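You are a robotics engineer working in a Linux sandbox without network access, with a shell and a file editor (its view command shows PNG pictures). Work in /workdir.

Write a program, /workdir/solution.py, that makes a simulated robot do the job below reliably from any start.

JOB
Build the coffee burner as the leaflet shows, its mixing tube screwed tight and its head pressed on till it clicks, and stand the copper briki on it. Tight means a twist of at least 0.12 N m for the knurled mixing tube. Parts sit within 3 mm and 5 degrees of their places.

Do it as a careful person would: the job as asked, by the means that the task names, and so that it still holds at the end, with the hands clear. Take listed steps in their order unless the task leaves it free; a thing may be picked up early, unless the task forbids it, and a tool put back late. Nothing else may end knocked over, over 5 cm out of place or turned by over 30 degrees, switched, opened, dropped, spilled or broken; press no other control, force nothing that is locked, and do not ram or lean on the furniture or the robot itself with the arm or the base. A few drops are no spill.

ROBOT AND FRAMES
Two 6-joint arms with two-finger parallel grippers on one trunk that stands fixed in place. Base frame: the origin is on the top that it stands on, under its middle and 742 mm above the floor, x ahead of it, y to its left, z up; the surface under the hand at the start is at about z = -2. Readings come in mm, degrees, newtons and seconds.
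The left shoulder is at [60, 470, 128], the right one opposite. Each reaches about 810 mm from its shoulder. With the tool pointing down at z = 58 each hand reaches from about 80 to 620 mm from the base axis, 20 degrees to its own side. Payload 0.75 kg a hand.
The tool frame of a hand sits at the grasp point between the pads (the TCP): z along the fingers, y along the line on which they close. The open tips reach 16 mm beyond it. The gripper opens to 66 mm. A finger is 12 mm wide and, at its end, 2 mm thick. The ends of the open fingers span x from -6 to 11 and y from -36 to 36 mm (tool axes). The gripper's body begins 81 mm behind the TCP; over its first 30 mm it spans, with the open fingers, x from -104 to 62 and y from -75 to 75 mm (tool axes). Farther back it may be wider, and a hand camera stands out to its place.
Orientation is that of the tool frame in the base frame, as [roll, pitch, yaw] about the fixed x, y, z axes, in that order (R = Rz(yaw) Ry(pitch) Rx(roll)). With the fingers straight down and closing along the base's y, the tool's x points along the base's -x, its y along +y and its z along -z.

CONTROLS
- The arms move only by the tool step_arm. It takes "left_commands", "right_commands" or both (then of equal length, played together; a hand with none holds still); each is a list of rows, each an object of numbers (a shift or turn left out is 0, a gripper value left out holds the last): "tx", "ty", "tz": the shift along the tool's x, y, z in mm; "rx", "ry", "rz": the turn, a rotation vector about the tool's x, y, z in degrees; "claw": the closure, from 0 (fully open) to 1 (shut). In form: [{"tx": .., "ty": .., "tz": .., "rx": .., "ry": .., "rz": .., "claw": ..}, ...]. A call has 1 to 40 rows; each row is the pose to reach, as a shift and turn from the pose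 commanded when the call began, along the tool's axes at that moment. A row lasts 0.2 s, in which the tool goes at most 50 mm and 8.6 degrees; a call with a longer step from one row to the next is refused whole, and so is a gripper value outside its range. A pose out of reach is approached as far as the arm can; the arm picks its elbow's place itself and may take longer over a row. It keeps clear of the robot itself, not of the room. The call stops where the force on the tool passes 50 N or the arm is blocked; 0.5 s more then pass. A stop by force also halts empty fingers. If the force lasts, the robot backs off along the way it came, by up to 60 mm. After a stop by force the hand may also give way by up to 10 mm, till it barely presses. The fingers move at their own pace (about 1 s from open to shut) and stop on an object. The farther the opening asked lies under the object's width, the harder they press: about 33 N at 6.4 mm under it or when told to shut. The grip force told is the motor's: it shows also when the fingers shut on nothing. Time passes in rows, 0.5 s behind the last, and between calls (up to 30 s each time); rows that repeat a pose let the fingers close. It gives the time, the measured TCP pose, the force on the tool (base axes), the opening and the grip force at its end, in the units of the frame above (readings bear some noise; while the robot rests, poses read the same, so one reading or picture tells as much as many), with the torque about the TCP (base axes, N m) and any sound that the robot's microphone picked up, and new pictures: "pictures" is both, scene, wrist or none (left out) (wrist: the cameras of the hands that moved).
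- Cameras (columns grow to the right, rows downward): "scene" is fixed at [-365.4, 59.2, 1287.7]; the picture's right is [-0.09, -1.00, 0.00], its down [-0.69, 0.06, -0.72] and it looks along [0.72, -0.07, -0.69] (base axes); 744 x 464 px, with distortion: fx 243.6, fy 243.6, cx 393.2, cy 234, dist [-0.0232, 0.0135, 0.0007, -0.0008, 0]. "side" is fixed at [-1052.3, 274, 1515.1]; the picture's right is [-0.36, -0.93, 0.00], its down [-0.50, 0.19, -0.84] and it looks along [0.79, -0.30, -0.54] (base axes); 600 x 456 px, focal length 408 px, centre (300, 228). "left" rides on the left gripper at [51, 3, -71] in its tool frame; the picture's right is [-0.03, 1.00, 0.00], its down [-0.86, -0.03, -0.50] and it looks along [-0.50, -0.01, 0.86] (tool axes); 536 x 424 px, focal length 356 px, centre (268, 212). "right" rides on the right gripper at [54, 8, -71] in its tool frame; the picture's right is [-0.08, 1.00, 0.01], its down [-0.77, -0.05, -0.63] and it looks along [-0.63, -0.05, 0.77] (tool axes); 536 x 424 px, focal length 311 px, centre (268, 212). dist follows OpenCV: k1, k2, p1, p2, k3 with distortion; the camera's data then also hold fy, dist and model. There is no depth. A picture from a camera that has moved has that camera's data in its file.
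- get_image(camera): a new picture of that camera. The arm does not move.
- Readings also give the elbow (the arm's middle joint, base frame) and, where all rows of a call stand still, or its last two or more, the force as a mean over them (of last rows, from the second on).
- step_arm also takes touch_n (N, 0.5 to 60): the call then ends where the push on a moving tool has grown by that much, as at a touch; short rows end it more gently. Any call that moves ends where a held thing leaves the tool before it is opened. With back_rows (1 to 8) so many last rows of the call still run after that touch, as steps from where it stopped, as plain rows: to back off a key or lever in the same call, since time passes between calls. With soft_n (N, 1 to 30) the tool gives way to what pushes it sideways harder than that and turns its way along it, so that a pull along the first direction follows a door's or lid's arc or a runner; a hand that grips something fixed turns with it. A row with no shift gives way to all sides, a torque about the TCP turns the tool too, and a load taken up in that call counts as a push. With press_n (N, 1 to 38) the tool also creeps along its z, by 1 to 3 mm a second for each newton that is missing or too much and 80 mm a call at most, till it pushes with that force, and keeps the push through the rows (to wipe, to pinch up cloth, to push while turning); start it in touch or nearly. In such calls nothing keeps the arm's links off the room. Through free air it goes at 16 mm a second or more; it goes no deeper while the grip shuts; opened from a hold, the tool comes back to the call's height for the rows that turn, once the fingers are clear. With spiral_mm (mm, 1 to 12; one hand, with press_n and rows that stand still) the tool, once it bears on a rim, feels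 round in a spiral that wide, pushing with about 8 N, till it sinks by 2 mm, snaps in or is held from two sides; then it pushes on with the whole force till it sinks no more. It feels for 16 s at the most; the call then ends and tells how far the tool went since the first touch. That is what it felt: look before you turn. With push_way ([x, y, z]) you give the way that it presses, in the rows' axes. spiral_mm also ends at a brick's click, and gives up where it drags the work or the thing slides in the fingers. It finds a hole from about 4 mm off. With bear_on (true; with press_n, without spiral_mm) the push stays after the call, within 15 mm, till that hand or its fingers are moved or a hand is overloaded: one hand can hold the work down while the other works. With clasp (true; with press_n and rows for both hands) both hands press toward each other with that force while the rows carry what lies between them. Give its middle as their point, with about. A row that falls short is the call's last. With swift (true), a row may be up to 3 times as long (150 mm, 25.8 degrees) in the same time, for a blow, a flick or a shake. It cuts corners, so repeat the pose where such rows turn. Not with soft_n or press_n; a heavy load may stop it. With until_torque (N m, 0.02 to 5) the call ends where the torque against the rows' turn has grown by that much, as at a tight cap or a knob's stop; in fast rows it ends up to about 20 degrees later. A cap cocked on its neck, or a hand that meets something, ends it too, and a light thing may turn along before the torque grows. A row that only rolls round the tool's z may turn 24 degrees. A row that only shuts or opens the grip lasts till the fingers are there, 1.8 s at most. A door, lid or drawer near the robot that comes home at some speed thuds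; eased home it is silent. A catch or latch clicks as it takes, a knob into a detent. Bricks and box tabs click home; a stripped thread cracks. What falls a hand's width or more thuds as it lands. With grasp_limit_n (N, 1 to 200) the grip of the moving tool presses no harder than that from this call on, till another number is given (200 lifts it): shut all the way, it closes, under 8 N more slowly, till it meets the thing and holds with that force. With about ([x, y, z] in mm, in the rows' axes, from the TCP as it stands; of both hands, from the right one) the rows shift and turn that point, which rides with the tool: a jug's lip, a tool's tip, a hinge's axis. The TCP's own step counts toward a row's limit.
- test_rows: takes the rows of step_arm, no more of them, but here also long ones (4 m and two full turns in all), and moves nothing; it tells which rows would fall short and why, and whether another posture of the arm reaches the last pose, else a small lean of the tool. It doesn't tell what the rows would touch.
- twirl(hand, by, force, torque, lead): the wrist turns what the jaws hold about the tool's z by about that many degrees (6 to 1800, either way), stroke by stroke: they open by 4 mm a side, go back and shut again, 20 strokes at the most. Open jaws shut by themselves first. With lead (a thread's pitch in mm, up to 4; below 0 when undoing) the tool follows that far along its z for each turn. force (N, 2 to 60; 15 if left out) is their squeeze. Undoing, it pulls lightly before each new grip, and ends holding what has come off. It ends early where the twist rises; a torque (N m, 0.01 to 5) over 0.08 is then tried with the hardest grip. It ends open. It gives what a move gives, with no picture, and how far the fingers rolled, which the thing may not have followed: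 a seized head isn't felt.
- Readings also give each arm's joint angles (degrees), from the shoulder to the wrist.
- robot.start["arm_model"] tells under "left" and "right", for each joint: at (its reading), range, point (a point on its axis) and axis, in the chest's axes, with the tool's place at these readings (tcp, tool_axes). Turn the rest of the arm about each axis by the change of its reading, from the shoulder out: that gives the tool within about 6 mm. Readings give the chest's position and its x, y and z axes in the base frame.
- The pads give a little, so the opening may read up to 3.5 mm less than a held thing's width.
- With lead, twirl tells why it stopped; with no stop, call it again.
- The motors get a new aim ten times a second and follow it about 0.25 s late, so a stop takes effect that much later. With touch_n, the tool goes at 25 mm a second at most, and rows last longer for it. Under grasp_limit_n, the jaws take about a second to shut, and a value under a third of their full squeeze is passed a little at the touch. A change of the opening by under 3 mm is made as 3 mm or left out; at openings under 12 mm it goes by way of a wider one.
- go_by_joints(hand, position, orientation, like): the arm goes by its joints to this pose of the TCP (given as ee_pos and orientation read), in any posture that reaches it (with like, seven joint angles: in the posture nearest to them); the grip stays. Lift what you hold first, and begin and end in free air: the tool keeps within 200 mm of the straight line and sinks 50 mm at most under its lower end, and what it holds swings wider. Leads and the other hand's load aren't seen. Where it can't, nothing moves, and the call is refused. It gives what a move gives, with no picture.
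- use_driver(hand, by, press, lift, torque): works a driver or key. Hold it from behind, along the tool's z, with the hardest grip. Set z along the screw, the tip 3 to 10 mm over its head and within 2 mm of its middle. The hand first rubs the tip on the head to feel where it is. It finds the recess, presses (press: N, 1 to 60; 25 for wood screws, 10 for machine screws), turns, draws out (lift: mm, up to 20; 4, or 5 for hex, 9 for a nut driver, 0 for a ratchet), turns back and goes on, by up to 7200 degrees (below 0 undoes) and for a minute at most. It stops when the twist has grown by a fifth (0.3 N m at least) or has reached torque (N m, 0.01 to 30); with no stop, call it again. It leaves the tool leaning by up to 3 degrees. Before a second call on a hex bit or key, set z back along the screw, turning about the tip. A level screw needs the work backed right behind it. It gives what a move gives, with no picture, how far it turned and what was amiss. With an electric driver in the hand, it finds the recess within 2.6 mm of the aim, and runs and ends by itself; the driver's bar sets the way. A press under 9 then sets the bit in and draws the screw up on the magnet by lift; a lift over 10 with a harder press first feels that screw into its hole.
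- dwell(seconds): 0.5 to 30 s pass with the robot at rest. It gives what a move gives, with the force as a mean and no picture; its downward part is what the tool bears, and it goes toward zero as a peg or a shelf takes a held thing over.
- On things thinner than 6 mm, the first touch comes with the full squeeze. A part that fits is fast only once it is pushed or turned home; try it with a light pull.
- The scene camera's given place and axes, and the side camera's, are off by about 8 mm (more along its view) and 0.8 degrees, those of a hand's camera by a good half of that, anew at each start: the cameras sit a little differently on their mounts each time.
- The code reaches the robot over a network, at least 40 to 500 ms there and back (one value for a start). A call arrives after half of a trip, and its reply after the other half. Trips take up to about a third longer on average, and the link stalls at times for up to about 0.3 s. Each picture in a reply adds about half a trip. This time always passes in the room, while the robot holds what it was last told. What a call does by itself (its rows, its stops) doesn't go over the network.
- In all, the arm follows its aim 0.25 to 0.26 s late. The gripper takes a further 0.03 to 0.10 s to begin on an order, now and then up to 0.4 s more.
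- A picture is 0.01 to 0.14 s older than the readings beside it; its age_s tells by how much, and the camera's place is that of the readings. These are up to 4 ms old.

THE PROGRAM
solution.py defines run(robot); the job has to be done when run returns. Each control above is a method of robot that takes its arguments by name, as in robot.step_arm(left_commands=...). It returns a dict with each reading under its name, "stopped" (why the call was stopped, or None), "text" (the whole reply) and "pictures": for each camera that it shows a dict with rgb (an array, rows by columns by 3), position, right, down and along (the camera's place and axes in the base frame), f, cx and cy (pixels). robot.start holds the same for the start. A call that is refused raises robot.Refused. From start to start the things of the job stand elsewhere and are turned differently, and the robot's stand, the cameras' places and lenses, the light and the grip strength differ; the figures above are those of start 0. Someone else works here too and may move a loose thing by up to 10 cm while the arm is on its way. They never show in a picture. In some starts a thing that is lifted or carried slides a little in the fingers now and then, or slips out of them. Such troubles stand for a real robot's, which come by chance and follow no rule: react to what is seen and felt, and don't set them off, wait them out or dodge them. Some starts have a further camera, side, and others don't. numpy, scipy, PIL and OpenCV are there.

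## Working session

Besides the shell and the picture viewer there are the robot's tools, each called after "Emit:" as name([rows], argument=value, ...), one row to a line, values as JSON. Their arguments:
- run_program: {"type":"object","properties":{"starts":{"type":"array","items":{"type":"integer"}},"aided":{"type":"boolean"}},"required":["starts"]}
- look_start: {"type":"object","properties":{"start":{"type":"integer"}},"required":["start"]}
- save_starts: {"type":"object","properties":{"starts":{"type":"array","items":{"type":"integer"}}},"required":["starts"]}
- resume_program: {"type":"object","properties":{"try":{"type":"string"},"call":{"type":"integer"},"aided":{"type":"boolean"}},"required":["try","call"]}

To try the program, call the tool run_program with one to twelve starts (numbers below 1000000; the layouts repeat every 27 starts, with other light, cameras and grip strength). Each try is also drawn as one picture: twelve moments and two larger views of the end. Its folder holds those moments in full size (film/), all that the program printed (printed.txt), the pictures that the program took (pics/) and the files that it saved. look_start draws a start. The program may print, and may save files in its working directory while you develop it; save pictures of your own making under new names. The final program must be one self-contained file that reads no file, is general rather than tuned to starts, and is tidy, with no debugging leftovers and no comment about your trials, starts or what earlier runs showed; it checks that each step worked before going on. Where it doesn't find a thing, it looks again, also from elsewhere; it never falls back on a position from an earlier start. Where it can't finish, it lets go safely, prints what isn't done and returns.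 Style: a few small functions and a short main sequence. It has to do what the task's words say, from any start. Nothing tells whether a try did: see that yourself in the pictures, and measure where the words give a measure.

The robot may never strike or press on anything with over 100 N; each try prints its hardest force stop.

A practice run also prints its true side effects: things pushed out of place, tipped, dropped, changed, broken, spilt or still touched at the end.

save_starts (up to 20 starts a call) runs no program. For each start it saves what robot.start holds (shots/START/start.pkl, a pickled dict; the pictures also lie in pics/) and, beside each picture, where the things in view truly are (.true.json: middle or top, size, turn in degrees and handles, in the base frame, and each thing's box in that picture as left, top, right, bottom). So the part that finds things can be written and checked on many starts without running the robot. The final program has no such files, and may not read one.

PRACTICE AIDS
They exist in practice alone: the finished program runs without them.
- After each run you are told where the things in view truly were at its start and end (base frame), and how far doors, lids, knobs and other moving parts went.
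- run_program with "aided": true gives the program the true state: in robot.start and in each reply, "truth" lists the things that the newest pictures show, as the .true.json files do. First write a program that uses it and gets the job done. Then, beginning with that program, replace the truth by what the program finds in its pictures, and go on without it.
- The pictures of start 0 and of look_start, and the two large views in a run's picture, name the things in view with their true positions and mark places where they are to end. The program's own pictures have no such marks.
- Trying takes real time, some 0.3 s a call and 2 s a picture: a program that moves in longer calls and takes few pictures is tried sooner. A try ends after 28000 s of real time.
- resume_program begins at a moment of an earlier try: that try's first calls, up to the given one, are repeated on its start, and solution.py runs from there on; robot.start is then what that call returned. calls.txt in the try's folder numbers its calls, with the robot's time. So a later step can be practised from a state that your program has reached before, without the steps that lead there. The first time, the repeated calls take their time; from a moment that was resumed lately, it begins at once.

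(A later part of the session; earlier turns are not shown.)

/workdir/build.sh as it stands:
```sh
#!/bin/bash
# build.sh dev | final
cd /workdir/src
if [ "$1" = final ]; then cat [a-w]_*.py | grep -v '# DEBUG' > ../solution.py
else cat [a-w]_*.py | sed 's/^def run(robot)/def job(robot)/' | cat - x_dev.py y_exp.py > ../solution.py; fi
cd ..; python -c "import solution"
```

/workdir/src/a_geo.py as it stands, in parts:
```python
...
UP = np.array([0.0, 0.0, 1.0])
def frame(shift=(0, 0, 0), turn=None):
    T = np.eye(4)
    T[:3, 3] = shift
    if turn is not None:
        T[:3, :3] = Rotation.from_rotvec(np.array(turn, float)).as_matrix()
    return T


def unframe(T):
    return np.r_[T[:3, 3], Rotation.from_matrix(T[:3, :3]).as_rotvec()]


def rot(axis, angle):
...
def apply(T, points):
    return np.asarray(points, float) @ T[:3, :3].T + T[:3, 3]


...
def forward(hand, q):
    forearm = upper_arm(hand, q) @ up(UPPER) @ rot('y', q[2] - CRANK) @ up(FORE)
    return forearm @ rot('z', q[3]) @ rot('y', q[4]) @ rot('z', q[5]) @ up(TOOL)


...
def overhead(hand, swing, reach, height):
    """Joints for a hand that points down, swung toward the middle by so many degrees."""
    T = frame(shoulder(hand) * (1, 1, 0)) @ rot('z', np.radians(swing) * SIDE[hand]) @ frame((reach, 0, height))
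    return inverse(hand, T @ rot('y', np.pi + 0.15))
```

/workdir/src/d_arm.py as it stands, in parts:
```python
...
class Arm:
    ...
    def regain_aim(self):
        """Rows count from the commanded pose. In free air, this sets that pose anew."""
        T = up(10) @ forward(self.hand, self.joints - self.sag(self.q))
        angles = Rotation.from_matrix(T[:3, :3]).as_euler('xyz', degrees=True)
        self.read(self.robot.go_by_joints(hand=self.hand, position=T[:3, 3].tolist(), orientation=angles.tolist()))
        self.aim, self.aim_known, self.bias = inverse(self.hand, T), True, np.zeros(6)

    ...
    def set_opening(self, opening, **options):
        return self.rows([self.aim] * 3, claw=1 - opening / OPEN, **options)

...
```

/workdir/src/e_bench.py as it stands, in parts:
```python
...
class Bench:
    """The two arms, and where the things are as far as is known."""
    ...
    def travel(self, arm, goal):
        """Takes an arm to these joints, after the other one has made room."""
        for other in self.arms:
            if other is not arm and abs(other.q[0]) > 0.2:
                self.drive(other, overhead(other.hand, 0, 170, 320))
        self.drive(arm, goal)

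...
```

```bash
cd /workdir && cat src/g_plan.py src/h_skill.py
```

```text
# ---------------------------------------------------------------- choosing the next move

Grasp = namedtuple('Grasp', 'pose width cost')  # pose: the tool in the part's frame
Move = namedtuple('Move', 'cost arm grasp start goal seat')  # seat: the goal in the body's frame, or None

ROUND = ('tube', 'head', 'cap')
LEANS = [0, 12, -12, 25, -25, 41, -41, 49, -49]
# The ways to take each part, at size 1: the width between the pads, the point between them, how far the finger
# tips reach past that point, the sides to take it from, the leans about the closing line, and a cost.
GRIPS = dict(
    tube=[(22, (0, 0, 20), 7, turns(1), LEANS + [70, -70, 90, -90, 110, -110, 130, -130], 0),
          (40, (0, 0, 20), 7, [rot('x', np.pi / 2), rot('x', -np.pi / 2)], [0], 2)],
    head=[(42.4, (0, 0, 8.5), 4.5, turns(1), LEANS, 0)],
    cap=[(43.6, (0, 0, 10.4), 4.5, turns(1), LEANS, 0)],
    rest=[(42.5, (-14.5, 0, 66), 7, turns(4)[1::2], LEANS, 0), (4, (0, 0, 60), 7, turns(2), LEANS, 2.5)],
    briki=[(52, (0, 0, 61.5), 11, turns(16), LEANS, 0)])


def jaw_gap(grasp):
    return min(OPEN, grasp.width + 16)


def grasps(bench, thing):
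    for width, point, past, sides, leans, cost in GRIPS[thing.kind]:
        for side, lean in product(sides, np.radians(leans)):
            pose = frame(bench.size * np.array(point)) @ side @ rot('y', np.pi + lean) @ frame((-3.3, 0, past - 15.5))
            grasp = Grasp(pose, width * bench.size, cost)
            balls = hand_balls(jaw_gap(grasp))
            if (thing.shape.gaps(apply(pose, balls[:, :3])).min(1) - balls[:, 3]).min() > 2:
                yield grasp


def stance(bench, arm, grasp, thing, pose, opening):
    """The cost of bringing a grasp down on a thing at this pose, and the pose, turned to suit if the thing is round."""
    options = []
    for turn in turns(24 if thing.kind in ROUND else 1):
        T = pose @ turn @ grasp.pose
        if T[2, 2] < -0.62 and abs(T[2, 1]) < 0.14:
            qs = [inverse(arm.hand, T), inverse(arm.hand, up(50) @ T)]
            options.append((max(map(strain, qs)) + 2 * np.arccos(min(1, -T[2, 2])) ** 2, pose @ turn, qs))
    best = np.inf, pose
    for cost, pose, qs in sorted(options, key=lambda option: option[0]):
        if cost + 0.3 < best[0]:
            gap = min(bench.clearance(arm, q, opening, [thing]) for q in qs)
            best = min(best, (cost + 3 / gap if gap > 0.5 else np.inf, pose), key=lambda option: option[0])
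    return best[0] + grasp.cost / 2, best[1]


def free_spots(bench, thing):
    """Clear places on the table between the arms."""
    spots = box(np.arange(50, 301, 50), np.arange(-300, 301, 50), [bench.table])
    room = np.min([t.shape.gaps(apply(inv(t.pose), spots + z * UP)).min(1)
                   for t in bench.others(thing) for z in (5, 70)], 0)
    return [frame(spot) for spot in spots[room > 50]]


def free_sockets(bench):
    seats = [turn @ frame(bench.size * np.array([50, 0, 89.7])) for turn in turns(4)]
    return [seat for seat in seats if all(rest.seat is None or apart(rest.seat, seat) > 1 for rest in bench.rests)]


def stopovers(bench, thing):
    """Where a thing may be put down to change the grasp or the arm: (pose, seat on the body or None)."""
    if thing.kind == 'rest':
        return [(bench.body.pose @ seat, seat) for seat in free_sockets(bench)]
    ways = turns(4 if thing is bench.briki else 1)
    if thing is bench.tube:
        ways += [turn @ frame(bench.size * np.array([-20, 0, 11])) @ rot('y', np.pi / 2) for turn in turns(6)]
    return [(spot @ way, None) for spot in free_spots(bench, thing) for way in ways]


def next_move(bench, thing, seat):
    """The first move of the easiest way to bring a thing to its seat, by two stopovers at most."""
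    keys = [(arm, Grasp(inv(arm.hold), arm.opening, 0)) for arm in bench.arms if arm.held]
    holding = bool(keys)
    keys += product(bench.arms, grasps(bench, thing))

    def weigh(pose, spare=0):
        costs, poses = zip(*[stance(bench, arm, grasp, thing, pose, jaw_gap(grasp) - spare) for arm, grasp in keys])
        return np.array(costs), poses

    first, starts = (np.where(np.arange(len(keys)), np.inf, 0), [thing.pose]) if holding else weigh(thing.pose)
    places, tables = [(bench.body.pose @ seat, seat)], [weigh(bench.body.pose @ seat, 8)]
    if (first + tables[0][0]).min() > 8:
        places += stopovers(bench, thing)
        tables += [weigh(pose) for pose, _ in places[1:]]
    costs = np.array([table[0] for table in tables])
    hops = (costs[:, None] + costs).min(2) + 3
    remaining = np.r_[0, np.minimum(hops[0], (hops + hops[0]).min(1))[1:]]
    total = first + costs + remaining[:, None]
    place, key = np.unravel_index(total.argmin(), total.shape)
    return Move(total.min(), *keys[key], starts[key], tables[place][1][key], places[place][1])


def next_rest(bench):
    """The hardest free socket, while the others can still serve as stopovers, and the rest that suits it best."""
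    rests, sockets = [rest for rest in bench.rests if rest.seat is None], free_sockets(bench)
    costs = np.array([[next_move(bench, rest, seat).cost for rest in rests] for seat in sockets])
    hardest = np.where(np.isfinite(costs), costs, 0).max(1).argmax()
    return rests[costs[hardest].argmin()], sockets[hardest]


def roll_range(bench, arm, tool):
    """The longest free run of the last joint's angles with the hand at this place."""
    q, runs = inverse(arm.hand, tool), [[]]
    for q[5] in np.radians(np.arange(-150, 151, 10)):
        above = inverse(arm.hand, up(35) @ forward(arm.hand, q))
        if all(strain(p) < np.inf and bench.clearance(arm, p, 36, [bench.tube]) > 4 for p in (q, above)):
            runs[-1].append(q[5])
        else:
            runs.append([])
    return max(runs, key=len)


# ---------------------------------------------------------------- handling the parts

ENTRY = dict(tube=6.5, head=7, cap=6, rest=22, briki=0)  # how deep each part drops into its seat


def grip(arm, tool, across):
    for height, bound in ((18, 2.0), (4, across), (0, across)):
        if height < arm.pose[2, 3] - tool[2, 3]:
            arm.slide(up(height) @ tool)
            arm.settle(up(height) @ tool, 10 * UP, bound, 1 + height / 6)
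    print('   grasp error', unframe(inv(tool) @ arm.pose) * np.repeat([1, 57.3], 3))  # DEBUG
    r = arm.set_opening(0)
    print('   #%d grip' % arm.robot.n, arm.opening, r[arm.hand + '_grip_force'])  # DEBUG


def release(arm):
    """Takes the load off, opens a little, rises and opens fully."""
    arm.press(0)
    arm.held = None
    arm.set_opening(arm.opening + 9)
    arm.slide(up(40) @ arm.pose)
    arm.set_opening(OPEN)


def pick(bench, arm, thing, grasp):
    planned = thing.pose
    bench.travel(arm, inverse(arm.hand, up(45) @ planned @ grasp.pose))
    look(bench, arm.picture(), thing, (5, 5, 2, 0.008, 0.008, 0.1))
    if apart(thing.pose, planned) > 8 or bench.clearance(
            arm, inverse(arm.hand, thing.pose @ grasp.pose), jaw_gap(grasp), [thing]) < 0:
        return
    arm.set_opening(jaw_gap(grasp))
    grip(arm, thing.pose @ grasp.pose, 1.0)
    if not -8 < arm.opening - grasp.width < 3:
        raise Trouble(f'the fingers did not close on the {thing.kind}')
    hold = inv(arm.pose) @ thing.pose
    hold[1, 3] -= (hold @ grasp.pose)[1, 3]
    arm.held, arm.hold, thing.seat = thing, hold, None
    arm.slide(up(45) @ arm.pose)


def press_home(arm):
    """Presses ever harder till there is a click."""
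    for force in (8, 14, 20, 27, 35, 3):
        if not arm.clicked:
            r = arm.press(force)
            print('      press', force, r[arm.hand + '_force'], arm.pose[:3, 3])  # DEBUG
    return arm.clicked


def put(bench, arm, goal, seated):
    """Sets the held thing down on the table, or into its seat on the body, and lets go."""
    thing, seat = arm.held, inv(bench.body.pose) @ goal
    entry = ENTRY[thing.kind] * bench.size * seated
    bench.travel(arm, inverse(arm.hand, up(entry + 26) @ goal @ inv(arm.hold)))
    pic = arm.picture()
    look(bench, pic, thing, (1.5, 0.3, 1.5, 0.02, 0.08, 0.03), arm.pose @ up(8))
    if seated:
        look_at_body(bench, pic)
        goal = bench.body.pose @ seat
    tool = up(entry + 4) @ goal @ inv(arm.hold)
    q = inverse(arm.hand, goal @ inv(arm.hold))
    if strain(q) == np.inf or bench.clearance(arm, q, ignore=[thing]) < -1:
        return
    arm.slide(up(1) @ tool)
    arm.settle(tool, arm.hold[:3, 3], 0.5 if seated else 3, 2.5)
    arm.clicked = False

    def height():
        return thing.pose[2, 3] - goal[2, 3]
    def rep(tag): print('   #%d' % arm.robot.n, tag, thing.pose[:3, 3] - goal[:3, 3], np.degrees(unframe(thing.pose @ inv(goal))[3:]), arm.robot.last.get(arm.hand + '_force'))  # DEBUG
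    rep('over')  # DEBUG
    arm.sink(height() - entry + (7 if entry else 4))
    rep('sunk')  # DEBUG
    for radius in (1.5, 2.5, 3.5, None) if entry else ():
        if press_home(arm) if thing is bench.head else height() < entry - 3:
            arm.sink(max(0, height()) + 3)
            rep('down')  # DEBUG
            break
        if not radius:
            raise Trouble(f'the {thing.kind} does not go into its seat')
        arm.wiggle(thing.pose[:3, 3], goal[:3, 3], radius)
        rep('wiggle')  # DEBUG
    release(arm)
    thing.pose, thing.seat = goal, seat if seated else None
    if seated:
        check_seat(bench, arm.picture(), thing)


def check_seat(bench, pic, thing):
    look_at_body(bench, pic)
    seat, thing.seat = thing.seat, None
    look(bench, pic, thing, (2, 2, 2, 0.04, 0.04, 0.03))
    off = unframe(inv(bench.body.pose @ seat) @ thing.pose)
    print('   seat', thing.kind, off * np.repeat([1, 57.3], 3))  # DEBUG
    across, height, tilt, turn = (1.8, 4, 0.07, 0.045) if thing is bench.briki else (3, 6, 0.1, 0.2)
    if norm(off[:2]) > across or abs(off[2]) > height or norm(off[3:5]) > tilt or abs(off[5]) > turn:
        raise Trouble(f'the {thing.kind} does not sit right')
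    thing.seat = seat


def mount(bench, thing, seat):
    """Brings a part to its seat, a pose in the body's frame."""
    for _ in range(8):
        if thing.seat is not None and apart(thing.seat, seat) < 1:
            return
        move = next_move(bench, thing, seat)
        mark(bench, f'{thing.kind} cost {move.cost:.1f} {move.arm.hand} lean {np.degrees(np.arccos(-move.grasp.pose[2, 2])):.0f} w {move.grasp.width:.1f} to {move.goal[:3, 3]}')  # DEBUG
        if move.cost == np.inf:
            thing.lost = True
            raise Trouble(f'no grasp brings the {thing.kind} to its seat')
        if not move.arm.held:
            thing.pose = move.start
            pick(bench, move.arm, thing, move.grasp)
        if move.arm.held:
            put(bench, move.arm, move.goal, move.seat is not None)
    raise Trouble(f'the {thing.kind} takes too many moves')


def screw_stroke(arm, end):
    """Turns the gripped tube, bearing down so that the body stays put. Tells whether it has come tight."""
    arm.press(18)
    torques = []
    while arm.q[5] < end - 0.3:
        torques.append(arm.roll(0.17))
        if torques[-1] > 0.12 and np.mean([torques[-1], arm.roll(0.02), arm.roll(0.02)]) > 0.13:
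            for force in (18, 26, 34):
                arm.press(force)
                t = [arm.roll(0.015) for _ in range(6)]
                print('      tight', force, t, torques[-8:], arm.robot.last[arm.hand + '_force'])  # DEBUG
                if np.mean(t[1:]) > 0.21:
                    return True
            return False
    print('      stroke', np.mean(torques).round(3), np.max(torques), len(torques), arm.robot.last[arm.hand + '_force'], arm.opening)  # DEBUG
    return False


def tighten(bench):
    """Screws the tube down its stud, stroke by stroke, till it takes well over the asked twist."""
    above = up(116 * bench.size) @ rot('y', np.pi)
    options = [(arm, roll_range(bench, arm, bench.body.pose @ above)) for arm in bench.arms]
    arm, rolls = max(options, key=lambda o: len(o[1]) - norm(shoulder(o[0].hand) - bench.body.pose[:3, 3]) / 30)
    mark(bench, f'tighten {arm.hand} {len(rolls)}')  # DEBUG
    if len(rolls) < 6:
        raise Trouble('no hand has room to turn the tube')

    def tool():
        return forward(arm.hand, np.r_[inverse(arm.hand, bench.body.pose @ above)[:5], rolls[0]])

    for _ in range(2 + 150 // len(rolls)):
        bench.travel(arm, inverse(arm.hand, up(45) @ tool()))
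        look_at_body(bench, arm.picture(), 0.15)
        arm.set_opening(36)
        grip(arm, tool(), 0.7)
        if abs(arm.opening - 21 * bench.size) > 4:
            raise Trouble('the fingers did not close on the tube')
        tight = screw_stroke(arm, rolls[-1])
        release(arm)
        if tight:
            bench.tube.seat = up(91.4 * bench.size)
            pic = arm.picture()
            look_at_body(bench, pic, 0.2)
            return check_seat(bench, pic, bench.tube)
    raise Trouble('the tube does not come tight')


def back_off(bench):
    """After a mishap: lifts the hands clear, and opens those that have nothing in them."""
    for arm in bench.arms:
        if arm.held and (arm.held.lost or arm.opening < 0.5):
            arm.held.lost = True
            arm.held = None
        if arm.pose[2, 3] < 250:
            if arm.held:
                arm.press(0)
                arm.slide(up(30) @ arm.pose)
            else:
                release(arm)
        elif not arm.held:
            arm.set_opening(OPEN)
```

```bash
cd /workdir && cat src/i_main.py src/x_dev.py src/y_exp.py; ls dev; ls; ls runs 2>/dev/null | tail -30
```

```text
# ---------------------------------------------------------------- the job

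def persist(bench, step):
    """Does a step. After a mishap it backs off, finds what has gone astray and tries again."""
    for attempt in range(8):
        try:
            if attempt:
                back_off(bench)
                find_lost(bench)
            step(bench)
            return True
        except (Trouble, bench.arms[0].robot.Refused) as trouble:
            print('Mishap:', trouble)
            mishap(bench, attempt)  # DEBUG
    return False


def run(robot):
    bench = Bench(robot)
    steps = [('find the parts', get_bearings),
             ('set the tube on its stud', lambda b: mount(b, b.tube, up(94.8 * b.size))),
             ('screw the tube tight', tighten),
             ('press the head on', lambda b: mount(b, b.head, up(124 * b.size))),
             ('lay the cap on', lambda b: mount(b, b.cap, up(133 * b.size))),
             *[(f'fit pot rest {n}', lambda b: mount(b, *next_rest(b))) for n in (1, 2, 3, 4)],
             ('stand the briki on', lambda b: mount(b, b.briki, up(158.3 * b.size)))]
    while steps and persist(bench, steps[0][1]):
        steps.pop(0)
    persist(bench, lambda b: [b.drive(arm, overhead(arm.hand, 0, 170, 320)) for arm in b.arms])
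    print('Not done: ' + ', '.join(name for name, _ in steps) if steps else 'The burner is built and the briki is on it.')


# ---------------------------------------------------------------- dev harness
import pickle, os, time, traceback
np.set_printoptions(precision=2, suppress=True, linewidth=200)


class Rec:
    def __init__(s, robot):
        s.robot, s.start, s.Refused, s.log, s.n, s.fits = robot, robot.start, robot.Refused, [], 0, []
        s.keep('start', {}, robot.start)

    def keep(s, name, kw, r):
        c = {k: v for k, v in r.items() if k != 'pictures'}
        c['pictures'] = {k: dict(p, rgb=cv2.imencode('.png', np.ascontiguousarray(p['rgb']))[1]) for k, p in r.get('pictures', {}).items()}
        s.log.append(dict(name=name, kw=kw, r=c, n=s.n))
        s.last = r

    def __getattr__(s, name):
        if name.startswith('__'): raise AttributeError(name)
        def call(**kw):
            if BENCH: STATES[s.n] = pickle.dumps(state(BENCH[0]))
            r = getattr(s.robot, name)(**kw)
            s.n += 1
            s.keep(name, kw, r)
            for l in r['text'].split('\n'):
                if l.startswith(('sound', 'heard')): print('   #%d' % s.n, l)
            return r
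        return call


def state(bench):
    things = bench.kit + [bench.leaflet]
    return dict(size=bench.size, table=bench.table, things=[{k: v for k, v in t.__dict__.items() if k != 'shape'} for t in things],
                arms=[{k: (things.index(v) if k == 'held' and v else v) for k, v in a.__dict__.items() if k != 'robot'} for a in bench.arms])


def restore(robot, st):
    robot.start = dict(robot.start, pictures={h: dict(right=[1, 0, 0], down=[0, 1, 0], along=[0, 0, 1], position=[0, 0, 0]) for h in SIDE})
    bench = Bench(robot)
    bench.size, bench.table, bench.shapes = st['size'], st['table'], make_shapes(st['size'])
    things = bench.kit + [bench.leaflet]
    for t, d in zip(things, st['things']):
        t.__dict__.update(d); t.shape = bench.shapes.get(t.kind, t.shape)
    for a, d in zip(bench.arms, st['arms']):
        a.__dict__.update(d); a.held = None if d['held'] is None else things[d['held']]
    return bench


def mark(bench, name):
    R = bench.arms[0].robot
    print(f'== #{R.n} {name}')


BENCH, STATES = [], {}
_init = Bench.__init__
def init(self, robot):
    _init(self, robot); BENCH[:] = [self]
Bench.__init__ = init
_match = Bench.match
def match(self, pic, thing, guess, cov):
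    r = _match(self, pic, thing, guess, cov)
    R = self.arms[0].robot
    R.fits.append(dict(n=pic.n, kind=thing.kind, cam=pic.pose, guess=guess, cov=cov, pose=r[0], score=r[2], size=self.size, opening=pic.opening, eye=pic.arm.eye,
                       others=[(t.kind, t.pose) for t in self.others(thing)]))
    return r
Bench.match = match
_picture = Arm.picture
def picture(self, *a):
    p = _picture(self, *a); p.n = self.robot.n
    return p
Arm.picture = picture


def mishap(bench, attempt):
    R = bench.arms[0].robot
    print('   !! #%d' % R.n, [l for l in R.last['text'].split('\n') if not l.startswith(('left_', 'right_', 'chest', 'time', 'head pan'))], [a.opening for a in bench.arms])
    R.mishaps = R.__dict__.get('mishaps', 0) + 1
    if R.mishaps > MAX_MISHAPS: raise RuntimeError('too many mishaps')


def locate(bench, pics):
    R = bench.arms[0].robot
    kinds = [t.kind for t in bench.kit if t.lost]
    print('   truth', {t['name'] + str(t['centre']): (t['yaw'], t['tilt']) for e in R.log[pics[0].n - R.n - 1:] for t in e['r'].get('truth', []) if any(k in t['name'] for k in kinds)})
    if 'rest' in kinds: raise RuntimeError('rest lost')
    old = bench.body.pose
    from_truth(bench, kinds, pics[0].n - R.n - 1)
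    bench.set_pose(bench.body, bench.body.pose)
    for t in bench.kit: t.lost = False


def from_truth(bench, kinds=None, since=0):
    R = bench.arms[0].robot
    tr = {}
    for e in R.log[since:]:
        for t in e['r'].get('truth', []): tr[t['name']] = t
    s = bench.size
    for name, thing in (('burner body', bench.body), ('knurled mixing tube', bench.tube), ('burner head', bench.head), ('flame cap', bench.cap), ('copper briki', bench.briki), ('pot rest rack', bench.rack), ('leaflet', bench.leaflet)):
        if name not in tr or (kinds and thing.kind not in kinds): continue
        t = tr[name]
        T = frame((*t['centre'][:2], bench.table)) @ rot('z', np.radians(t['yaw']))
        if thing.kind == 'tube' and t['tilt'] > 45: T = T @ frame((-20 * s, 0, 11 * s)) @ rot('y', np.pi / 2)
        if thing.kind == 'briki': T = T @ frame((-40 * s, 0, 0))
        if thing.kind == 'leaflet': T = T @ rot('z', np.pi / 2) @ frame((-t['size'][1] / 2, 0, 0))
        thing.pose = T
        if thing.kind == 'rack':
            for k, r in enumerate(bench.rests): r.pose = T @ frame(s * np.array([0, 36 * (k - 1.5), 5]))


def run(robot):
    R = Rec(robot)
    t0 = time.process_time()
    try:
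        if RESUME:
            R.n, st = pickle.load(open(RESUME, 'rb')) if isinstance(RESUME, str) else (RESUME[1], pickle.loads(pickle.load(open(f'/workdir/runs/{RESUME[0]}/states.pkl', 'rb'))[RESUME[1]]))
            experiment(restore(R, st))
        else:
            job(R)
    except Exception:
        print(traceback.format_exc()[-900:])
    finally:
        print('calls', R.n, 'cpu', round(time.process_time() - t0))
        STATES[R.n] = pickle.dumps(state(BENCH[0])); pickle.dump(STATES, open('states.pkl', 'wb'))
        pickle.dump(R.log, open('log.pkl', 'wb')); pickle.dump(R.fits, open('fits.pkl', 'wb'))


RESUME = ('016_start21', 296)
MAX_MISHAPS = 5
def experiment(bench):
    arm = bench.arms[0]; R = arm.robot; arm.picture()
    def yaws():
        d = {t['name']: t['yaw'] for t in R.last['truth']}
        return int(d['knurled mixing tube'] - d['burner body'] - 82), int(d['burner body'] + 82)
    for force, step, n in ((3, 3, 18), (7, 1.5, 8), (12, 1.5, 8), (18, 1.5, 8), (0, -1.5, 5), (4, -1.5, 6), (8, -1.5, 6), (12, -1.5, 6), (16, -1.5, 8), (20, -1.5, 14)):
        arm.press(force)
        out = [(arm.roll(np.radians(step)), *yaws()) for _ in range(n)]
        print(force, R.last['left_force'][2], round(arm.pose[2, 3], 1), ' '.join('%.2f/%d/%d' % o for o in out))
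    release(arm)
cal.py
cat.sh
e2.py
e3.py
explib.py
kin.py
ld.py
mot.py
moved.py
off.py
plantest.py
sh.py
shapefit.py
shapes.py
sub.py
top.py
tr.py
vis.py
build.sh
dev
mont.py
pics
runs
shots
solution.py
src
src_old_015
start0
tmp
003_start1
004_start1
005_start11
005_start17
005_start4
006_start40
006_start41
006_start42
006_start43
007_start3
008_start3
009_start3
010_start3
011_start3
012_start3
013_start3
014_start3
015_start3
016_start1
016_start21
016_start6
016_start8
017_start21
```

```bash
cd /workdir; cat dev/off.py dev/ld.py dev/sub.py dev/sh.py dev/tr.py dev/plantest.py dev/top.py
```

```text
import sys; sys.path.insert(0,'/workdir/dev')
from ld import *
from solution import *
import solution as S
class Fake:
    Refused=RuntimeError
    def __init__(s): s.start=pickle.load(open('/workdir/shots/0/start.pkl','rb')); s.fits=[]; s.n=0
def ck(run,n): return restore(Fake(),pickle.load(open(f'/workdir/runs/{run}/ck_{n}.pkl','rb'))[1])
def pics_of(run,bench,lo=0,hi=1e9):
    L=load(run); out=[]
    for i,e in enumerate(L):
        if 'left_ee_pos' in e['r']:
            for a in bench.arms: a.held=None; a.read(e['r'])
        for a in bench.arms:
            n=e.get('n',i)
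            if i and a.hand in e['r']['pictures'] and lo<=n<=hi:
                p=a.picture(e['r']); p.n=n; p.tag=e.get('tag'); p.truth=e['r'].get('truth'); out.append(p)
    return out
def fresh(run):
    f=Fake(); f.start=load(run)[0]['r']; return Bench(f)
import os; os.environ["OMP_NUM_THREADS"]="1"; os.environ["OPENBLAS_NUM_THREADS"]="1"
import pickle, cv2, numpy as np, sys
sys.path[:0]=['/workdir','/workdir/dev']
np.set_printoptions(precision=2, suppress=True, linewidth=180)
from mont import mont
def load(run):
    L = pickle.load(open(f'/workdir/runs/{run}/log.pkl','rb'))
    for e in L:
        for p in e['r'].get('pictures',{}).values():
            if p['rgb'].ndim<3: p['rgb']=cv2.imdecode(p['rgb'],1)
    return L
def show(path, ims, cols):
    cv2.imwrite('/workdir/tmp/'+path, mont(ims,cols)[...,::-1])
def sub(path, a, b, n=1):
    path = path if '/' in path else __import__('glob').glob(f'/workdir/src/{path}_*.py')[0]
    s=open(path).read(); assert a in s, (path,a); open(path,'w').write(s.replace(a,b) if n==0 else s.replace(a,b,n))
"""sh.py run [n ...]: shows the fits of a run (default all), cropped with -c"""
import sys; sys.path.insert(0,'/workdir/dev')
from ld import *
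import solution as S
def draw(rgb,items,f,scale=2,crop=False,free=None):
    im=cv2.resize((255*(rgb/255.)**.7).astype(np.uint8),None,fx=scale,fy=scale,interpolation=cv2.INTER_CUBIC); U=[]
    class P: pass
    p=P(); p.f=f; p.centre=np.array([267.5,211.5]); p.project=lambda x:S.Picture.project(p,x); p.free=np.ones(rgb.shape[:2],np.uint8) if free is None else free
    for shape,T,oth in items:
        uv=S.outline(shape,p,T,oth)[0]; U.append(uv)
        for u in (uv+.5)*scale-.5: cv2.circle(im,tuple((u*16).round().astype(int)),int(9*scale),(255,0,255),-1,cv2.LINE_AA,4)
    if crop and U and len(U[0]):
        a=np.maximum((U[0].min(0)-30)*scale,0).astype(int); b=((U[0].max(0)+30)*scale).astype(int); im=im[a[1]:b[1],a[0]:b[0]]
    return im
if __name__=='__main__':
    a=sys.argv[1:]; crop='-c' in a; raw='-r' in a; a=[x for x in a if x[0]!='-']
    import glob; run=os.path.basename(glob.glob(f'/workdir/runs/{a[0]}')[0] if '_' in a[0] else glob.glob(f'/workdir/runs/{a[0]}_*')[0])
    L=load(run); F=pickle.load(open(f'/workdir/runs/{run}/fits.pkl','rb')); want=[]
    for x in a[1:]: want+=list(range(int(x.split(':')[0]),int(x.split(':')[-1])+1))
    E=[e for e in L[1:] if e['r']['pictures'] and (not want or e['n'] in want)]
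    cols=2 if len(E)<=4 else 3 if len(E)<=9 else 4 if len(E)<=16 else 5; ims=[]; SH={}
    for e in E:
        p=list(e['r']['pictures'].values())[0]; it=[]; txt=''
        for f in F:
            if f['n']==e['n'] and not raw:
                if f['size'] not in SH: SH[f['size']]=dict(S.make_shapes(f['size']),mast=S.MAST,leaflet=S.LEAFLET)
                sh=SH[f['size']]; b=S.inv(f['cam']); it.append((sh[f['kind']],b@f['pose'],[(sh[k],b@T) for k,T in f['others']])); txt+=' %s %.2f'%(f['kind'],f['score'])
        im=draw(p['rgb'],it,p['f'],crop=crop); k=1400/cols/max(im.shape[:2]); im=cv2.resize(im,None,fx=k,fy=k,interpolation=cv2.INTER_AREA)
        cv2.putText(im,'#%d'%e['n']+txt,(3,14),0,.5,(0,255,0),1); ims.append(im)
    show('a.png',ims,min(cols,len(ims)))
"""tr.py run a b names...: truth along the calls"""
import sys; sys.path.insert(0,'/workdir/dev')
import pickle,numpy as np
L=pickle.load(open(f'/workdir/runs/{sys.argv[1]}/log.pkl','rb'))
for e in L:
    if int(sys.argv[2])<=e['n']<=int(sys.argv[3]):
        r=e['r']; h='left' if 'left' in str(list(e['kw'].items())[:1]) else 'right'
        print(e['n'],e['name'][:4],r.get(h+'_joint angles',[0])[-1],r.get(h+'_ee_pos'),r.get(h+'_force'),r.get(h+'_ft_torque',[0]*3)[2],r.get(h+'_gripper_width'),[(t['centre'],t['yaw'],t['tilt'],*[(k,v) for k,v in t.items() if k not in('name','centre','yaw','tilt','size','foot_top_z','box')]) for t in r.get('truth',[]) if any(k in t['name'] for k in sys.argv[4:])])
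import sys,json,time; sys.path.insert(0,'/workdir/dev')
from off import *
def bench_of(k):
    f=Fake(); b=Bench(f); tr={}
    import glob
    for p in glob.glob(f'/workdir/shots/{k}/pics/*.true.json'):
        for t in json.load(open(p))['things']: tr[t['name']]=t
    f.log=[dict(r=dict(truth=list(tr.values())))]
    if 'burner body' not in tr: return None
    b.size=tr['burner body']['size'][0]/124.; b.table=tr['burner body']['foot_top_z'][0]; b.shapes=make_shapes(b.size)
    for t in b.kit: t.shape=b.shapes[t.kind]
    from_truth(b); return b
def sim(b,thing,seat):
    out=''
    for i in range(4):
        c,arm,g,st,goal,s=next_move(b,thing,seat)
        if c==np.inf: return out+'FAIL'
        out+='%s%d(%.0f)'%(arm.hand[0],round(np.degrees(np.arccos(-g.pose[2,2]))),c)+'*'*(g.cost>0); thing.pose=goal; thing.seat=s
        if s is seat: return out
    return out+'LOOP'
if __name__=='__main__':
  for k in map(int,sys.argv[1:]):
    b=bench_of(k); t0=time.time()
    if not b or any(t.pose is None for t in b.kit): print(k,'incomplete'); continue
    s=b.size; o=[sim(b,b.tube,up(94.8*s))]; b.tube.pose=b.body.pose@up(91.4*s)
    o.append([len(roll_range(b,a,b.body.pose@up(116*s)@rot('y',np.pi))) for a in b.arms])
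    o+=[sim(b,b.head,up(124*s)),sim(b,b.cap,up(133*s)),'|']
    for i in range(4):
        o.append(sim(b,*next_rest(b)))
    o+=['|',sim(b,b.briki,up(158.3*s))]
    print(k,*o,'%.0fs'%(time.time()-t0),flush=True)
from plantest import *
def top(b,txt=''):
    im=np.full((520,760,3),255,np.uint8)
    P=lambda p:np.c_[380-p[:,1]*.7,420-p[:,0]*.7].astype(np.int32)
    for t in b.others():
        for pc in t.shape.pieces: cv2.polylines(im,[cv2.convexHull(P(apply(t.pose,pc)))],True,(0,0,0),1)
    for h in SIDE:
        c=tuple(map(int,P(shoulder(h)[None])[0])); cv2.circle(im,c,70,(0,0,255)); cv2.circle(im,c,int(.7*560),(0,200,0))
    cv2.putText(im,txt,(5,20),0,.7,(255,0,0),2); return im
if __name__=='__main__': show('a.png',[top(bench_of(int(k)),k) for k in sys.argv[1:]],2)
```

View /workdir/start0/pics/000_scene.png

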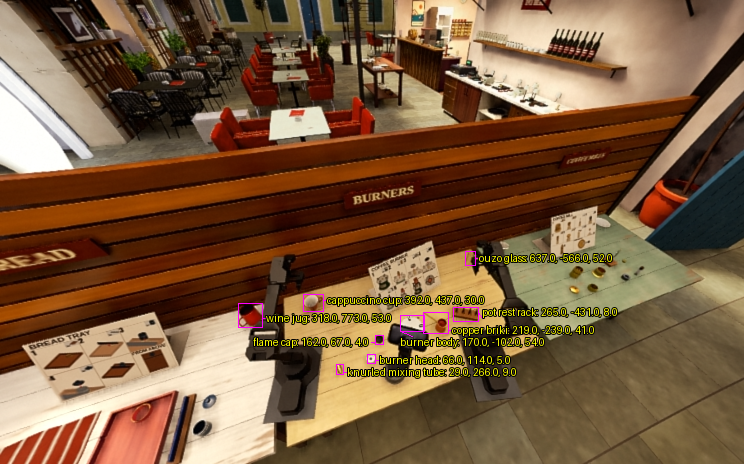

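```bash
cd /workdir && grep -n "meet" runs/016_start6/printed.txt | head -3 | cut -c1-600; cat > src/y_exp.py <<'E'
RESUME = None
MAX_MISHAPS = 5
def job(R):
    bench = Bench(R); arm = bench.arms[1]
    arm.regain_aim()
    bench.travel(arm, overhead('right', 90, 250, 200))
    start = inv(forward(arm.hand, arm.aim))
    def row(T):
        step = unframe(start @ T) * np.repeat([1, 180 / np.pi], 3)
        return dict(zip(('tx', 'ty', 'tz', 'rx', 'ry', 'rz'), step.tolist()))
    for yaw in (90, 0):
        Ts = [frame((0, y, 20)) @ rot('z', np.radians(yaw)) @ rot('y', np.pi) for y in (-200, -160, -140, -120, -100, -80, -60)]
        r = R.test_rows(right_commands=[row(T) for T in Ts])
        print({k: v for k, v in r.items() if k != 'pictures'})
E
./build.sh
```

```text
4:   !! #97 ["right hand out of reach, approached as far as the arm can: row 11 (row 11: the arm would meet the robot's body; short by 7.0 mm and 1.0 degrees)", "right joints allow a turn about the tool's z of: [180.0, 0.0]"] [65.9, 65.9]
7:   !! #104 ["right hand out of reach, approached as far as the arm can: row 2 (row 2: the arm would meet the robot's body; short by 6.0 mm and 0.0 degrees)", "right joints allow a turn about the tool's z of: [190.0, -50.0]"] [65.9, 65.9]
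10:   !! #111 ["right hand out of reach, approached as far as the arm can: row 3 (row 3: the arm would meet the robot's body; short by 9.0 mm and 0.0 degrees)", "right joints allow a turn about the tool's z of: [300.0, -50.0]"] [65.9, 65.9]
```

Emit:
run_program(starts=[6], aided=true)

```text
start 6: the program ran to its end; ended at 11 s after 6 calls; force stops 0; side effects: none; picture: runs/018_start6/film.png
truly, at the start (base frame, mm): burner body middle [145.0, 99.0, 49.0], turned 36.0 degrees; flame cap middle [179.0, 398.0, 2.0], turned -157.0 degrees; pot rest middle [53.0, -284.0, 33.0], turned -39.0 degrees; pot rest middle [74.0, -258.0, 33.0], turned -39.0 degrees; pot rest middle [96.0, -232.0, 33.0], turned -39.0 degrees; pot rest middle [117.0, -207.0, 33.0], turned -39.0 degrees; copper briki middle [223.0, -104.0, 37.0], turned 21.0 degrees; knurled mixing tube middle [-4.0, -82.0, 7.0], turned -26.0 degrees; burner head middle [200.0, 260.0, 4.0], turned 83.0 degrees; leaflet middle [454.0, -8.0, 136.0], turned -94.0 degrees; pot rest rack middle [95.0, -254.0, 6.0], turned -39.0 degrees; ouzo glass middle [562.0, -489.0, 48.0], turned -32.0 degrees
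truly, at the end (base frame, mm): burner body middle [145.0, 99.0, 49.0], turned 36.0 degrees; flame cap middle [179.0, 398.0, 2.0], turned -157.0 degrees; pot rest middle [53.0, -284.0, 33.0], turned -39.0 degrees; pot rest middle [74.0, -258.0, 33.0], turned -39.0 degrees; pot rest middle [96.0, -232.0, 33.0], turned -39.0 degrees; pot rest middle [117.0, -207.0, 33.0], turned -39.0 degrees; copper briki middle [223.0, -104.0, 37.0], turned 21.0 degrees; knurled mixing tube middle [-4.0, -82.0, 7.0], turned -26.0 degrees; burner head middle [200.0, 260.0, 4.0], turned 83.0 degrees; pot rest rack middle [95.0, -254.0, 6.0], turned -39.0 degrees
tilt': 0, 'foot_top_z': [1.0, 64.0]}, {'name': 'pot rest', 'centre': [117.0, -207.0, 33.0], 'size': [40.0, 4.0, 63.0], 'yaw': -39.0, 'tilt': 0, 'foot_top_z': [1.0, 64.0]}, {'name': 'copper briki', 'centre': [223.0, -104.0, 37.0], 'size': [128.0, 54.0, 81.0], 'yaw': 21.0, 'tilt': 0, 'foot_top_z': [-3.0, 78.0]}, {'name': 'knurled mixing tube', 'centre': [-4.0, -82.0, 7.0], 'size': [20.0, 20.0, 37.0], 'yaw': -26.0, 'tilt': 90, 'foot_top_z': [-3.0, 17.0]}, {'name': 'burner head', 'centre': [200.0, 260.0, 4.0], 'size': [39.0, 39.0, 14.0], 'yaw': 83.0, 'tilt': 0, 'foot_top_z': [-3.0, 11.0]}, {'name': 'pot rest rack', 'centre': [95.0, -254.0, 6.0], 'size': [48.0, 130.0, 19.0], 'yaw': -39.0, 'tilt': 0, 'foot_top_z': [-3.0, 16.0]}]}
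{'stopped': None, 'text': "right hand would fall short: row 5, 6, 7 (row 5: the arm would meet the robot's body; short by 6.0 mm and 0.0 degrees; no clear posture reaches the last pose from here)", 'right hand would fall short': "row 5, 6, 7 (row 5: the arm would meet the robot's body; short by 6.0 mm and 0.0 degrees; no clear posture reaches the last pose from here)", 'truth': [{'name': 'burner body', 'centre': [145.0, 99.0, 49.0], 'size': [115.0, 115.0, 104.0], 'yaw': 36.0, 'tilt': 0, 'foot_top_z': [-3.0, 101.0]}, {'name': 'flame cap', 'centre': [179.0, 398.0, 2.0], 'size': [41.0, 41.0, 12.0], 'yaw': -157.0, 'tilt': 0, 'foot_top_z': [-3.0, 8.0]}, {'name': 'pot rest', 'centre': [53.0, -284.0, 33.0], 'size': [40.0, 4.0, 63.0], 'yaw': -39.0, 'tilt': 0, 'foot_top_z': [1.0, 64.0]}, {'name': 'pot rest', 'centre': [74.0, -258.0, 33.0], 'size': [40.0, 4.0, 63.0], 'yaw': -39.0, 'tilt': 0, 'foot_top_z': [1.0, 64.0]}, {'name': 'pot rest', 'centre': [96.0, -232.0, 33.0], 'size': [40.0, 4.0, 63.0], 'yaw': -39.0, 'tilt': 0, 'foot_top_z': [1.0, 64.0]}, {'name': 'pot rest', 'centre': [117.0, -207.0, 33.0], 'size': [40.0, 4.0, 63.0], 'yaw': -39.0, 'tilt': 0, 'foot_top_z': [1.0, 64.0]}, {'name': 'copper briki', 'centre': [223.0, -104.0, 37.0], 'size': [128.0, 54.0, 81.0], 'yaw': 21.0, 'tilt': 0, 'foot_top_z': [-3.0, 78.0]}, {'name': 'knurled mixing tube', 'centre': [-4.0, -82.0, 7.0], 'size': [20.0, 20.0, 37.0], 'yaw': -26.0, 'tilt': 90, 'foot_top_z': [-3.0, 17.0]}, {'name': 'burner head', 'centre': [200.0, 260.0, 4.0], 'size': [39.0, 39.0, 14.0], 'yaw': 83.0, 'tilt': 0, 'foot_top_z': [-3.0, 11.0]}, {'name': 'pot rest rack', 'centre': [95.0, -254.0, 6.0], 'size': [48.0, 130.0, 19.0], 'yaw': -39.0, 'tilt': 0, 'foot_top_z': [-3.0, 16.0]}]}
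calls 6 cpu 0
```

```bash
cd /workdir && cat > src/y_exp.py <<'E'
RESUME = None
MAX_MISHAPS = 5
def job(R):
    import re
    bench = Bench(R); arm = bench.arms[1]
    arm.regain_aim()
    bench.travel(arm, overhead('right', 90, 250, 200))
    def row(T):
        step = unframe(inv(forward(arm.hand, arm.aim)) @ T) * np.repeat([1, 180 / np.pi], 3)
        return dict(zip(('tx', 'ty', 'tz', 'rx', 'ry', 'rz'), step.tolist()))
    out = []
    def probe(az, z, yaw, lean, tag):
        d = apply(rot('z', np.radians(az)), (0, -1, 0))
        rs = np.r_[260, np.arange(190, 0, -5)]
        Ts = [frame(r * d + z * UP) @ rot('z', np.radians(yaw)) @ rot('y', np.pi + np.radians(lean)) for r in rs]
        t = R.test_rows(right_commands=[row(T) for T in Ts])['text']
        m = re.search(r"\(row (\d+): ([^;]*); short by ([\d.]+) mm", t)
        if m:
            k = int(m[1]) - 1; out.append((az, z, yaw, lean, arm.opening, rs[k] + float(m[3]), m[2]))
            print(tag, out[-1])
    for z in (0, 20, 50, 100, 150, 200, 250, 300):
        for yaw in (90, 0, -90): probe(0, z, yaw, 0, 'z')
    for yaw in range(-150, 181, 30): probe(0, 10, yaw, 0, 'yaw')
    for az in (-60, -30, 30, 60, 90): probe(az, 10, 90 + az, 0, 'az')
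    for lean in (-49, -41, -25, -12, 12): probe(0, 10, 90, lean, 'lean')
    for lean in (49, 41, 25, 12): probe(0, 10, -90, lean, 'lean')
    arm.set_opening(20)
    for yaw in (90, 0): probe(0, 10, yaw, 0, 'shut')
    pickle.dump(out, open('probe.pkl', 'wb'))
E
./build.sh
```

```text
(no output)
```

Emit:
run_program(starts=[6], aided=true)

```text
start 6: the program ran to its end; ended at 22 s after 57 calls; force stops 0; side effects: none; picture: runs/019_start6/film.png
truly, at the start (base frame, mm): burner body middle [145.0, 99.0, 49.0], turned 36.0 degrees; flame cap middle [179.0, 398.0, 2.0], turned -157.0 degrees; pot rest middle [53.0, -284.0, 33.0], turned -39.0 degrees; pot rest middle [74.0, -258.0, 33.0], turned -39.0 degrees; pot rest middle [96.0, -232.0, 33.0], turned -39.0 degrees; pot rest middle [117.0, -207.0, 33.0], turned -39.0 degrees; copper briki middle [223.0, -104.0, 37.0], turned 21.0 degrees; knurled mixing tube middle [-4.0, -82.0, 7.0], turned -26.0 degrees; burner head middle [200.0, 260.0, 4.0], turned 83.0 degrees; leaflet middle [454.0, -8.0, 136.0], turned -94.0 degrees; pot rest rack middle [95.0, -254.0, 6.0], turned -39.0 degrees; ouzo glass middle [562.0, -489.0, 48.0], turned -32.0 degrees
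truly, at the end (base frame, mm): burner body middle [145.0, 99.0, 49.0], turned 36.0 degrees; flame cap middle [179.0, 398.0, 2.0], turned -157.0 degrees; pot rest middle [53.0, -284.0, 33.0], turned -39.0 degrees; pot rest middle [74.0, -258.0, 33.0], turned -39.0 degrees; pot rest middle [96.0, -232.0, 33.0], turned -39.0 degrees; pot rest middle [117.0, -207.0, 33.0], turned -39.0 degrees; copper briki middle [223.0, -104.0, 37.0], turned 21.0 degrees; knurled mixing tube middle [-4.0, -82.0, 7.0], turned -26.0 degrees; burner head middle [200.0, 260.0, 4.0], turned 83.0 degrees; pot rest rack middle [95.0, -254.0, 6.0], turned -39.0 degrees
0), "the arm would meet the robot's body")
z (0, 300, -90, 0, 65.9, np.float64(26.0), "the arm would meet the robot's body")
yaw (0, 10, -150, 0, 65.9, np.float64(113.0), "the arm would meet the robot's body")
yaw (0, 10, -120, 0, 65.9, np.float64(86.0), "the arm would meet the robot's body")
yaw (0, 10, -90, 0, 65.9, np.float64(94.0), "the arm would meet the robot's body")
yaw (0, 10, -60, 0, 65.9, np.float64(86.0), "the arm would meet the robot's body")
yaw (0, 10, -30, 0, 65.9, np.float64(113.0), "the arm would meet the robot's body")
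yaw (0, 10, 0, 0, 65.9, np.float64(110.0), "the arm would meet the robot's body")
yaw (0, 10, 30, 0, 65.9, np.float64(113.0), "the arm would meet the robot's body")
yaw (0, 10, 60, 0, 65.9, np.float64(87.0), "the arm would meet the robot's body")
yaw (0, 10, 90, 0, 65.9, np.float64(134.0), "the arm would meet the robot's body")
yaw (0, 10, 120, 0, 65.9, np.float64(111.0), "the arm would meet the robot's body")
yaw (0, 10, 150, 0, 65.9, np.float64(113.0), "the arm would meet the robot's body")
yaw (0, 10, 180, 0, 65.9, np.float64(110.0), "the arm would meet the robot's body")
az (-60, 10, 30, 0, 65.9, np.float64(144.0), "the arm would meet the robot's body")
az (-30, 10, 60, 0, 65.9, np.float64(140.0), "the arm would meet the robot's body")
az (30, 10, 120, 0, 65.9, np.float64(129.0), "the arm would meet the robot's body")
az (60, 10, 150, 0, 65.9, np.float64(125.0), "the arm would meet the robot's body")
az (90, 10, 180, 0, 65.9, np.float64(125.0), "the arm would meet the robot's body")
lean (0, 10, 90, -49, 65.9, np.float64(275.0), "the arm would meet the robot's body")
lean (0, 10, 90, -41, 65.9, np.float64(264.0), "the arm would meet the robot's body")
lean (0, 10, 90, -25, 65.9, np.float64(75.0), "the arm would meet the robot's body")
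lean (0, 10, 90, -12, 65.9, np.float64(107.0), "the arm would meet the robot's body")
lean (0, 10, 90, 12, 65.9, np.float64(162.0), "the arm would meet the robot's body")
lean (0, 10, -90, 49, 65.9, np.float64(310.0), "the arm would meet the robot's body")
lean (0, 10, -90, 41, 65.9, np.float64(292.0), "the arm would meet the robot's body")
lean (0, 10, -90, 25, 65.9, np.float64(286.0), "the arm would meet the robot's body")
lean (0, 10, -90, 12, 65.9, np.float64(268.0), "the arm would meet the robot's body")
shut (0, 10, 90, 0, 19.8, np.float64(134.0), "the arm would meet the robot's body")
shut (0, 10, 0, 0, 19.8, np.float64(109.0), "the arm would meet the robot's body")
calls 57 cpu 1
```

```bash
cd /workdir && sed "s/the arm would meet the robot's body/B/; s/np.float64//g" runs/019_start6/printed.txt
```

```text
z (0, 0, 90, 0, 65.9, (134.0), "B")
z (0, 0, 0, 0, 65.9, (111.0), "B")
z (0, 0, -90, 0, 65.9, (96.0), "B")
z (0, 20, 90, 0, 65.9, (135.0), "B")
z (0, 20, 0, 0, 65.9, (107.0), "B")
z (0, 20, -90, 0, 65.9, (87.0), "B")
z (0, 50, 90, 0, 65.9, (133.0), "B")
z (0, 50, 0, 0, 65.9, (95.0), "B")
z (0, 50, -90, 0, 65.9, (81.0), "B")
z (0, 100, 90, 0, 65.9, (118.0), "B")
z (0, 100, 0, 0, 65.9, (91.0), "B")
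z (0, 100, -90, 0, 65.9, (47.0), "B")
z (0, 150, 90, 0, 65.9, (49.0), "B")
z (0, 150, 0, 0, 65.9, (78.0), "B")
z (0, 150, -90, 0, 65.9, (47.0), "B")
z (0, 200, 90, 0, 65.9, (47.0), "B")
z (0, 200, 0, 0, 65.9, (42.0), "B")
z (0, 200, -90, 0, 65.9, (48.0), "B")
z (0, 250, 90, 0, 65.9, (45.0), "B")
z (0, 250, 0, 0, 65.9, (21.0), "B")
z (0, 250, -90, 0, 65.9, (46.0), "B")
z (0, 300, 90, 0, 65.9, (28.0), "B")
z (0, 300, -90, 0, 65.9, (26.0), "B")
yaw (0, 10, -150, 0, 65.9, (113.0), "B")
yaw (0, 10, -120, 0, 65.9, (86.0), "B")
yaw (0, 10, -90, 0, 65.9, (94.0), "B")
yaw (0, 10, -60, 0, 65.9, (86.0), "B")
yaw (0, 10, -30, 0, 65.9, (113.0), "B")
yaw (0, 10, 0, 0, 65.9, (110.0), "B")
yaw (0, 10, 30, 0, 65.9, (113.0), "B")
yaw (0, 10, 60, 0, 65.9, (87.0), "B")
yaw (0, 10, 90, 0, 65.9, (134.0), "B")
yaw (0, 10, 120, 0, 65.9, (111.0), "B")
yaw (0, 10, 150, 0, 65.9, (113.0), "B")
yaw (0, 10, 180, 0, 65.9, (110.0), "B")
az (-60, 10, 30, 0, 65.9, (144.0), "B")
az (-30, 10, 60, 0, 65.9, (140.0), "B")
az (30, 10, 120, 0, 65.9, (129.0), "B")
az (60, 10, 150, 0, 65.9, (125.0), "B")
az (90, 10, 180, 0, 65.9, (125.0), "B")
lean (0, 10, 90, -49, 65.9, (275.0), "B")
lean (0, 10, 90, -41, 65.9, (264.0), "B")
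lean (0, 10, 90, -25, 65.9, (75.0), "B")
lean (0, 10, 90, -12, 65.9, (107.0), "B")
lean (0, 10, 90, 12, 65.9, (162.0), "B")
lean (0, 10, -90, 49, 65.9, (310.0), "B")
lean (0, 10, -90, 41, 65.9, (292.0), "B")
lean (0, 10, -90, 25, 65.9, (286.0), "B")
lean (0, 10, -90, 12, 65.9, (268.0), "B")
shut (0, 10, 90, 0, 19.8, (134.0), "B")
shut (0, 10, 0, 0, 19.8, (109.0), "B")
calls 57 cpu 1
```

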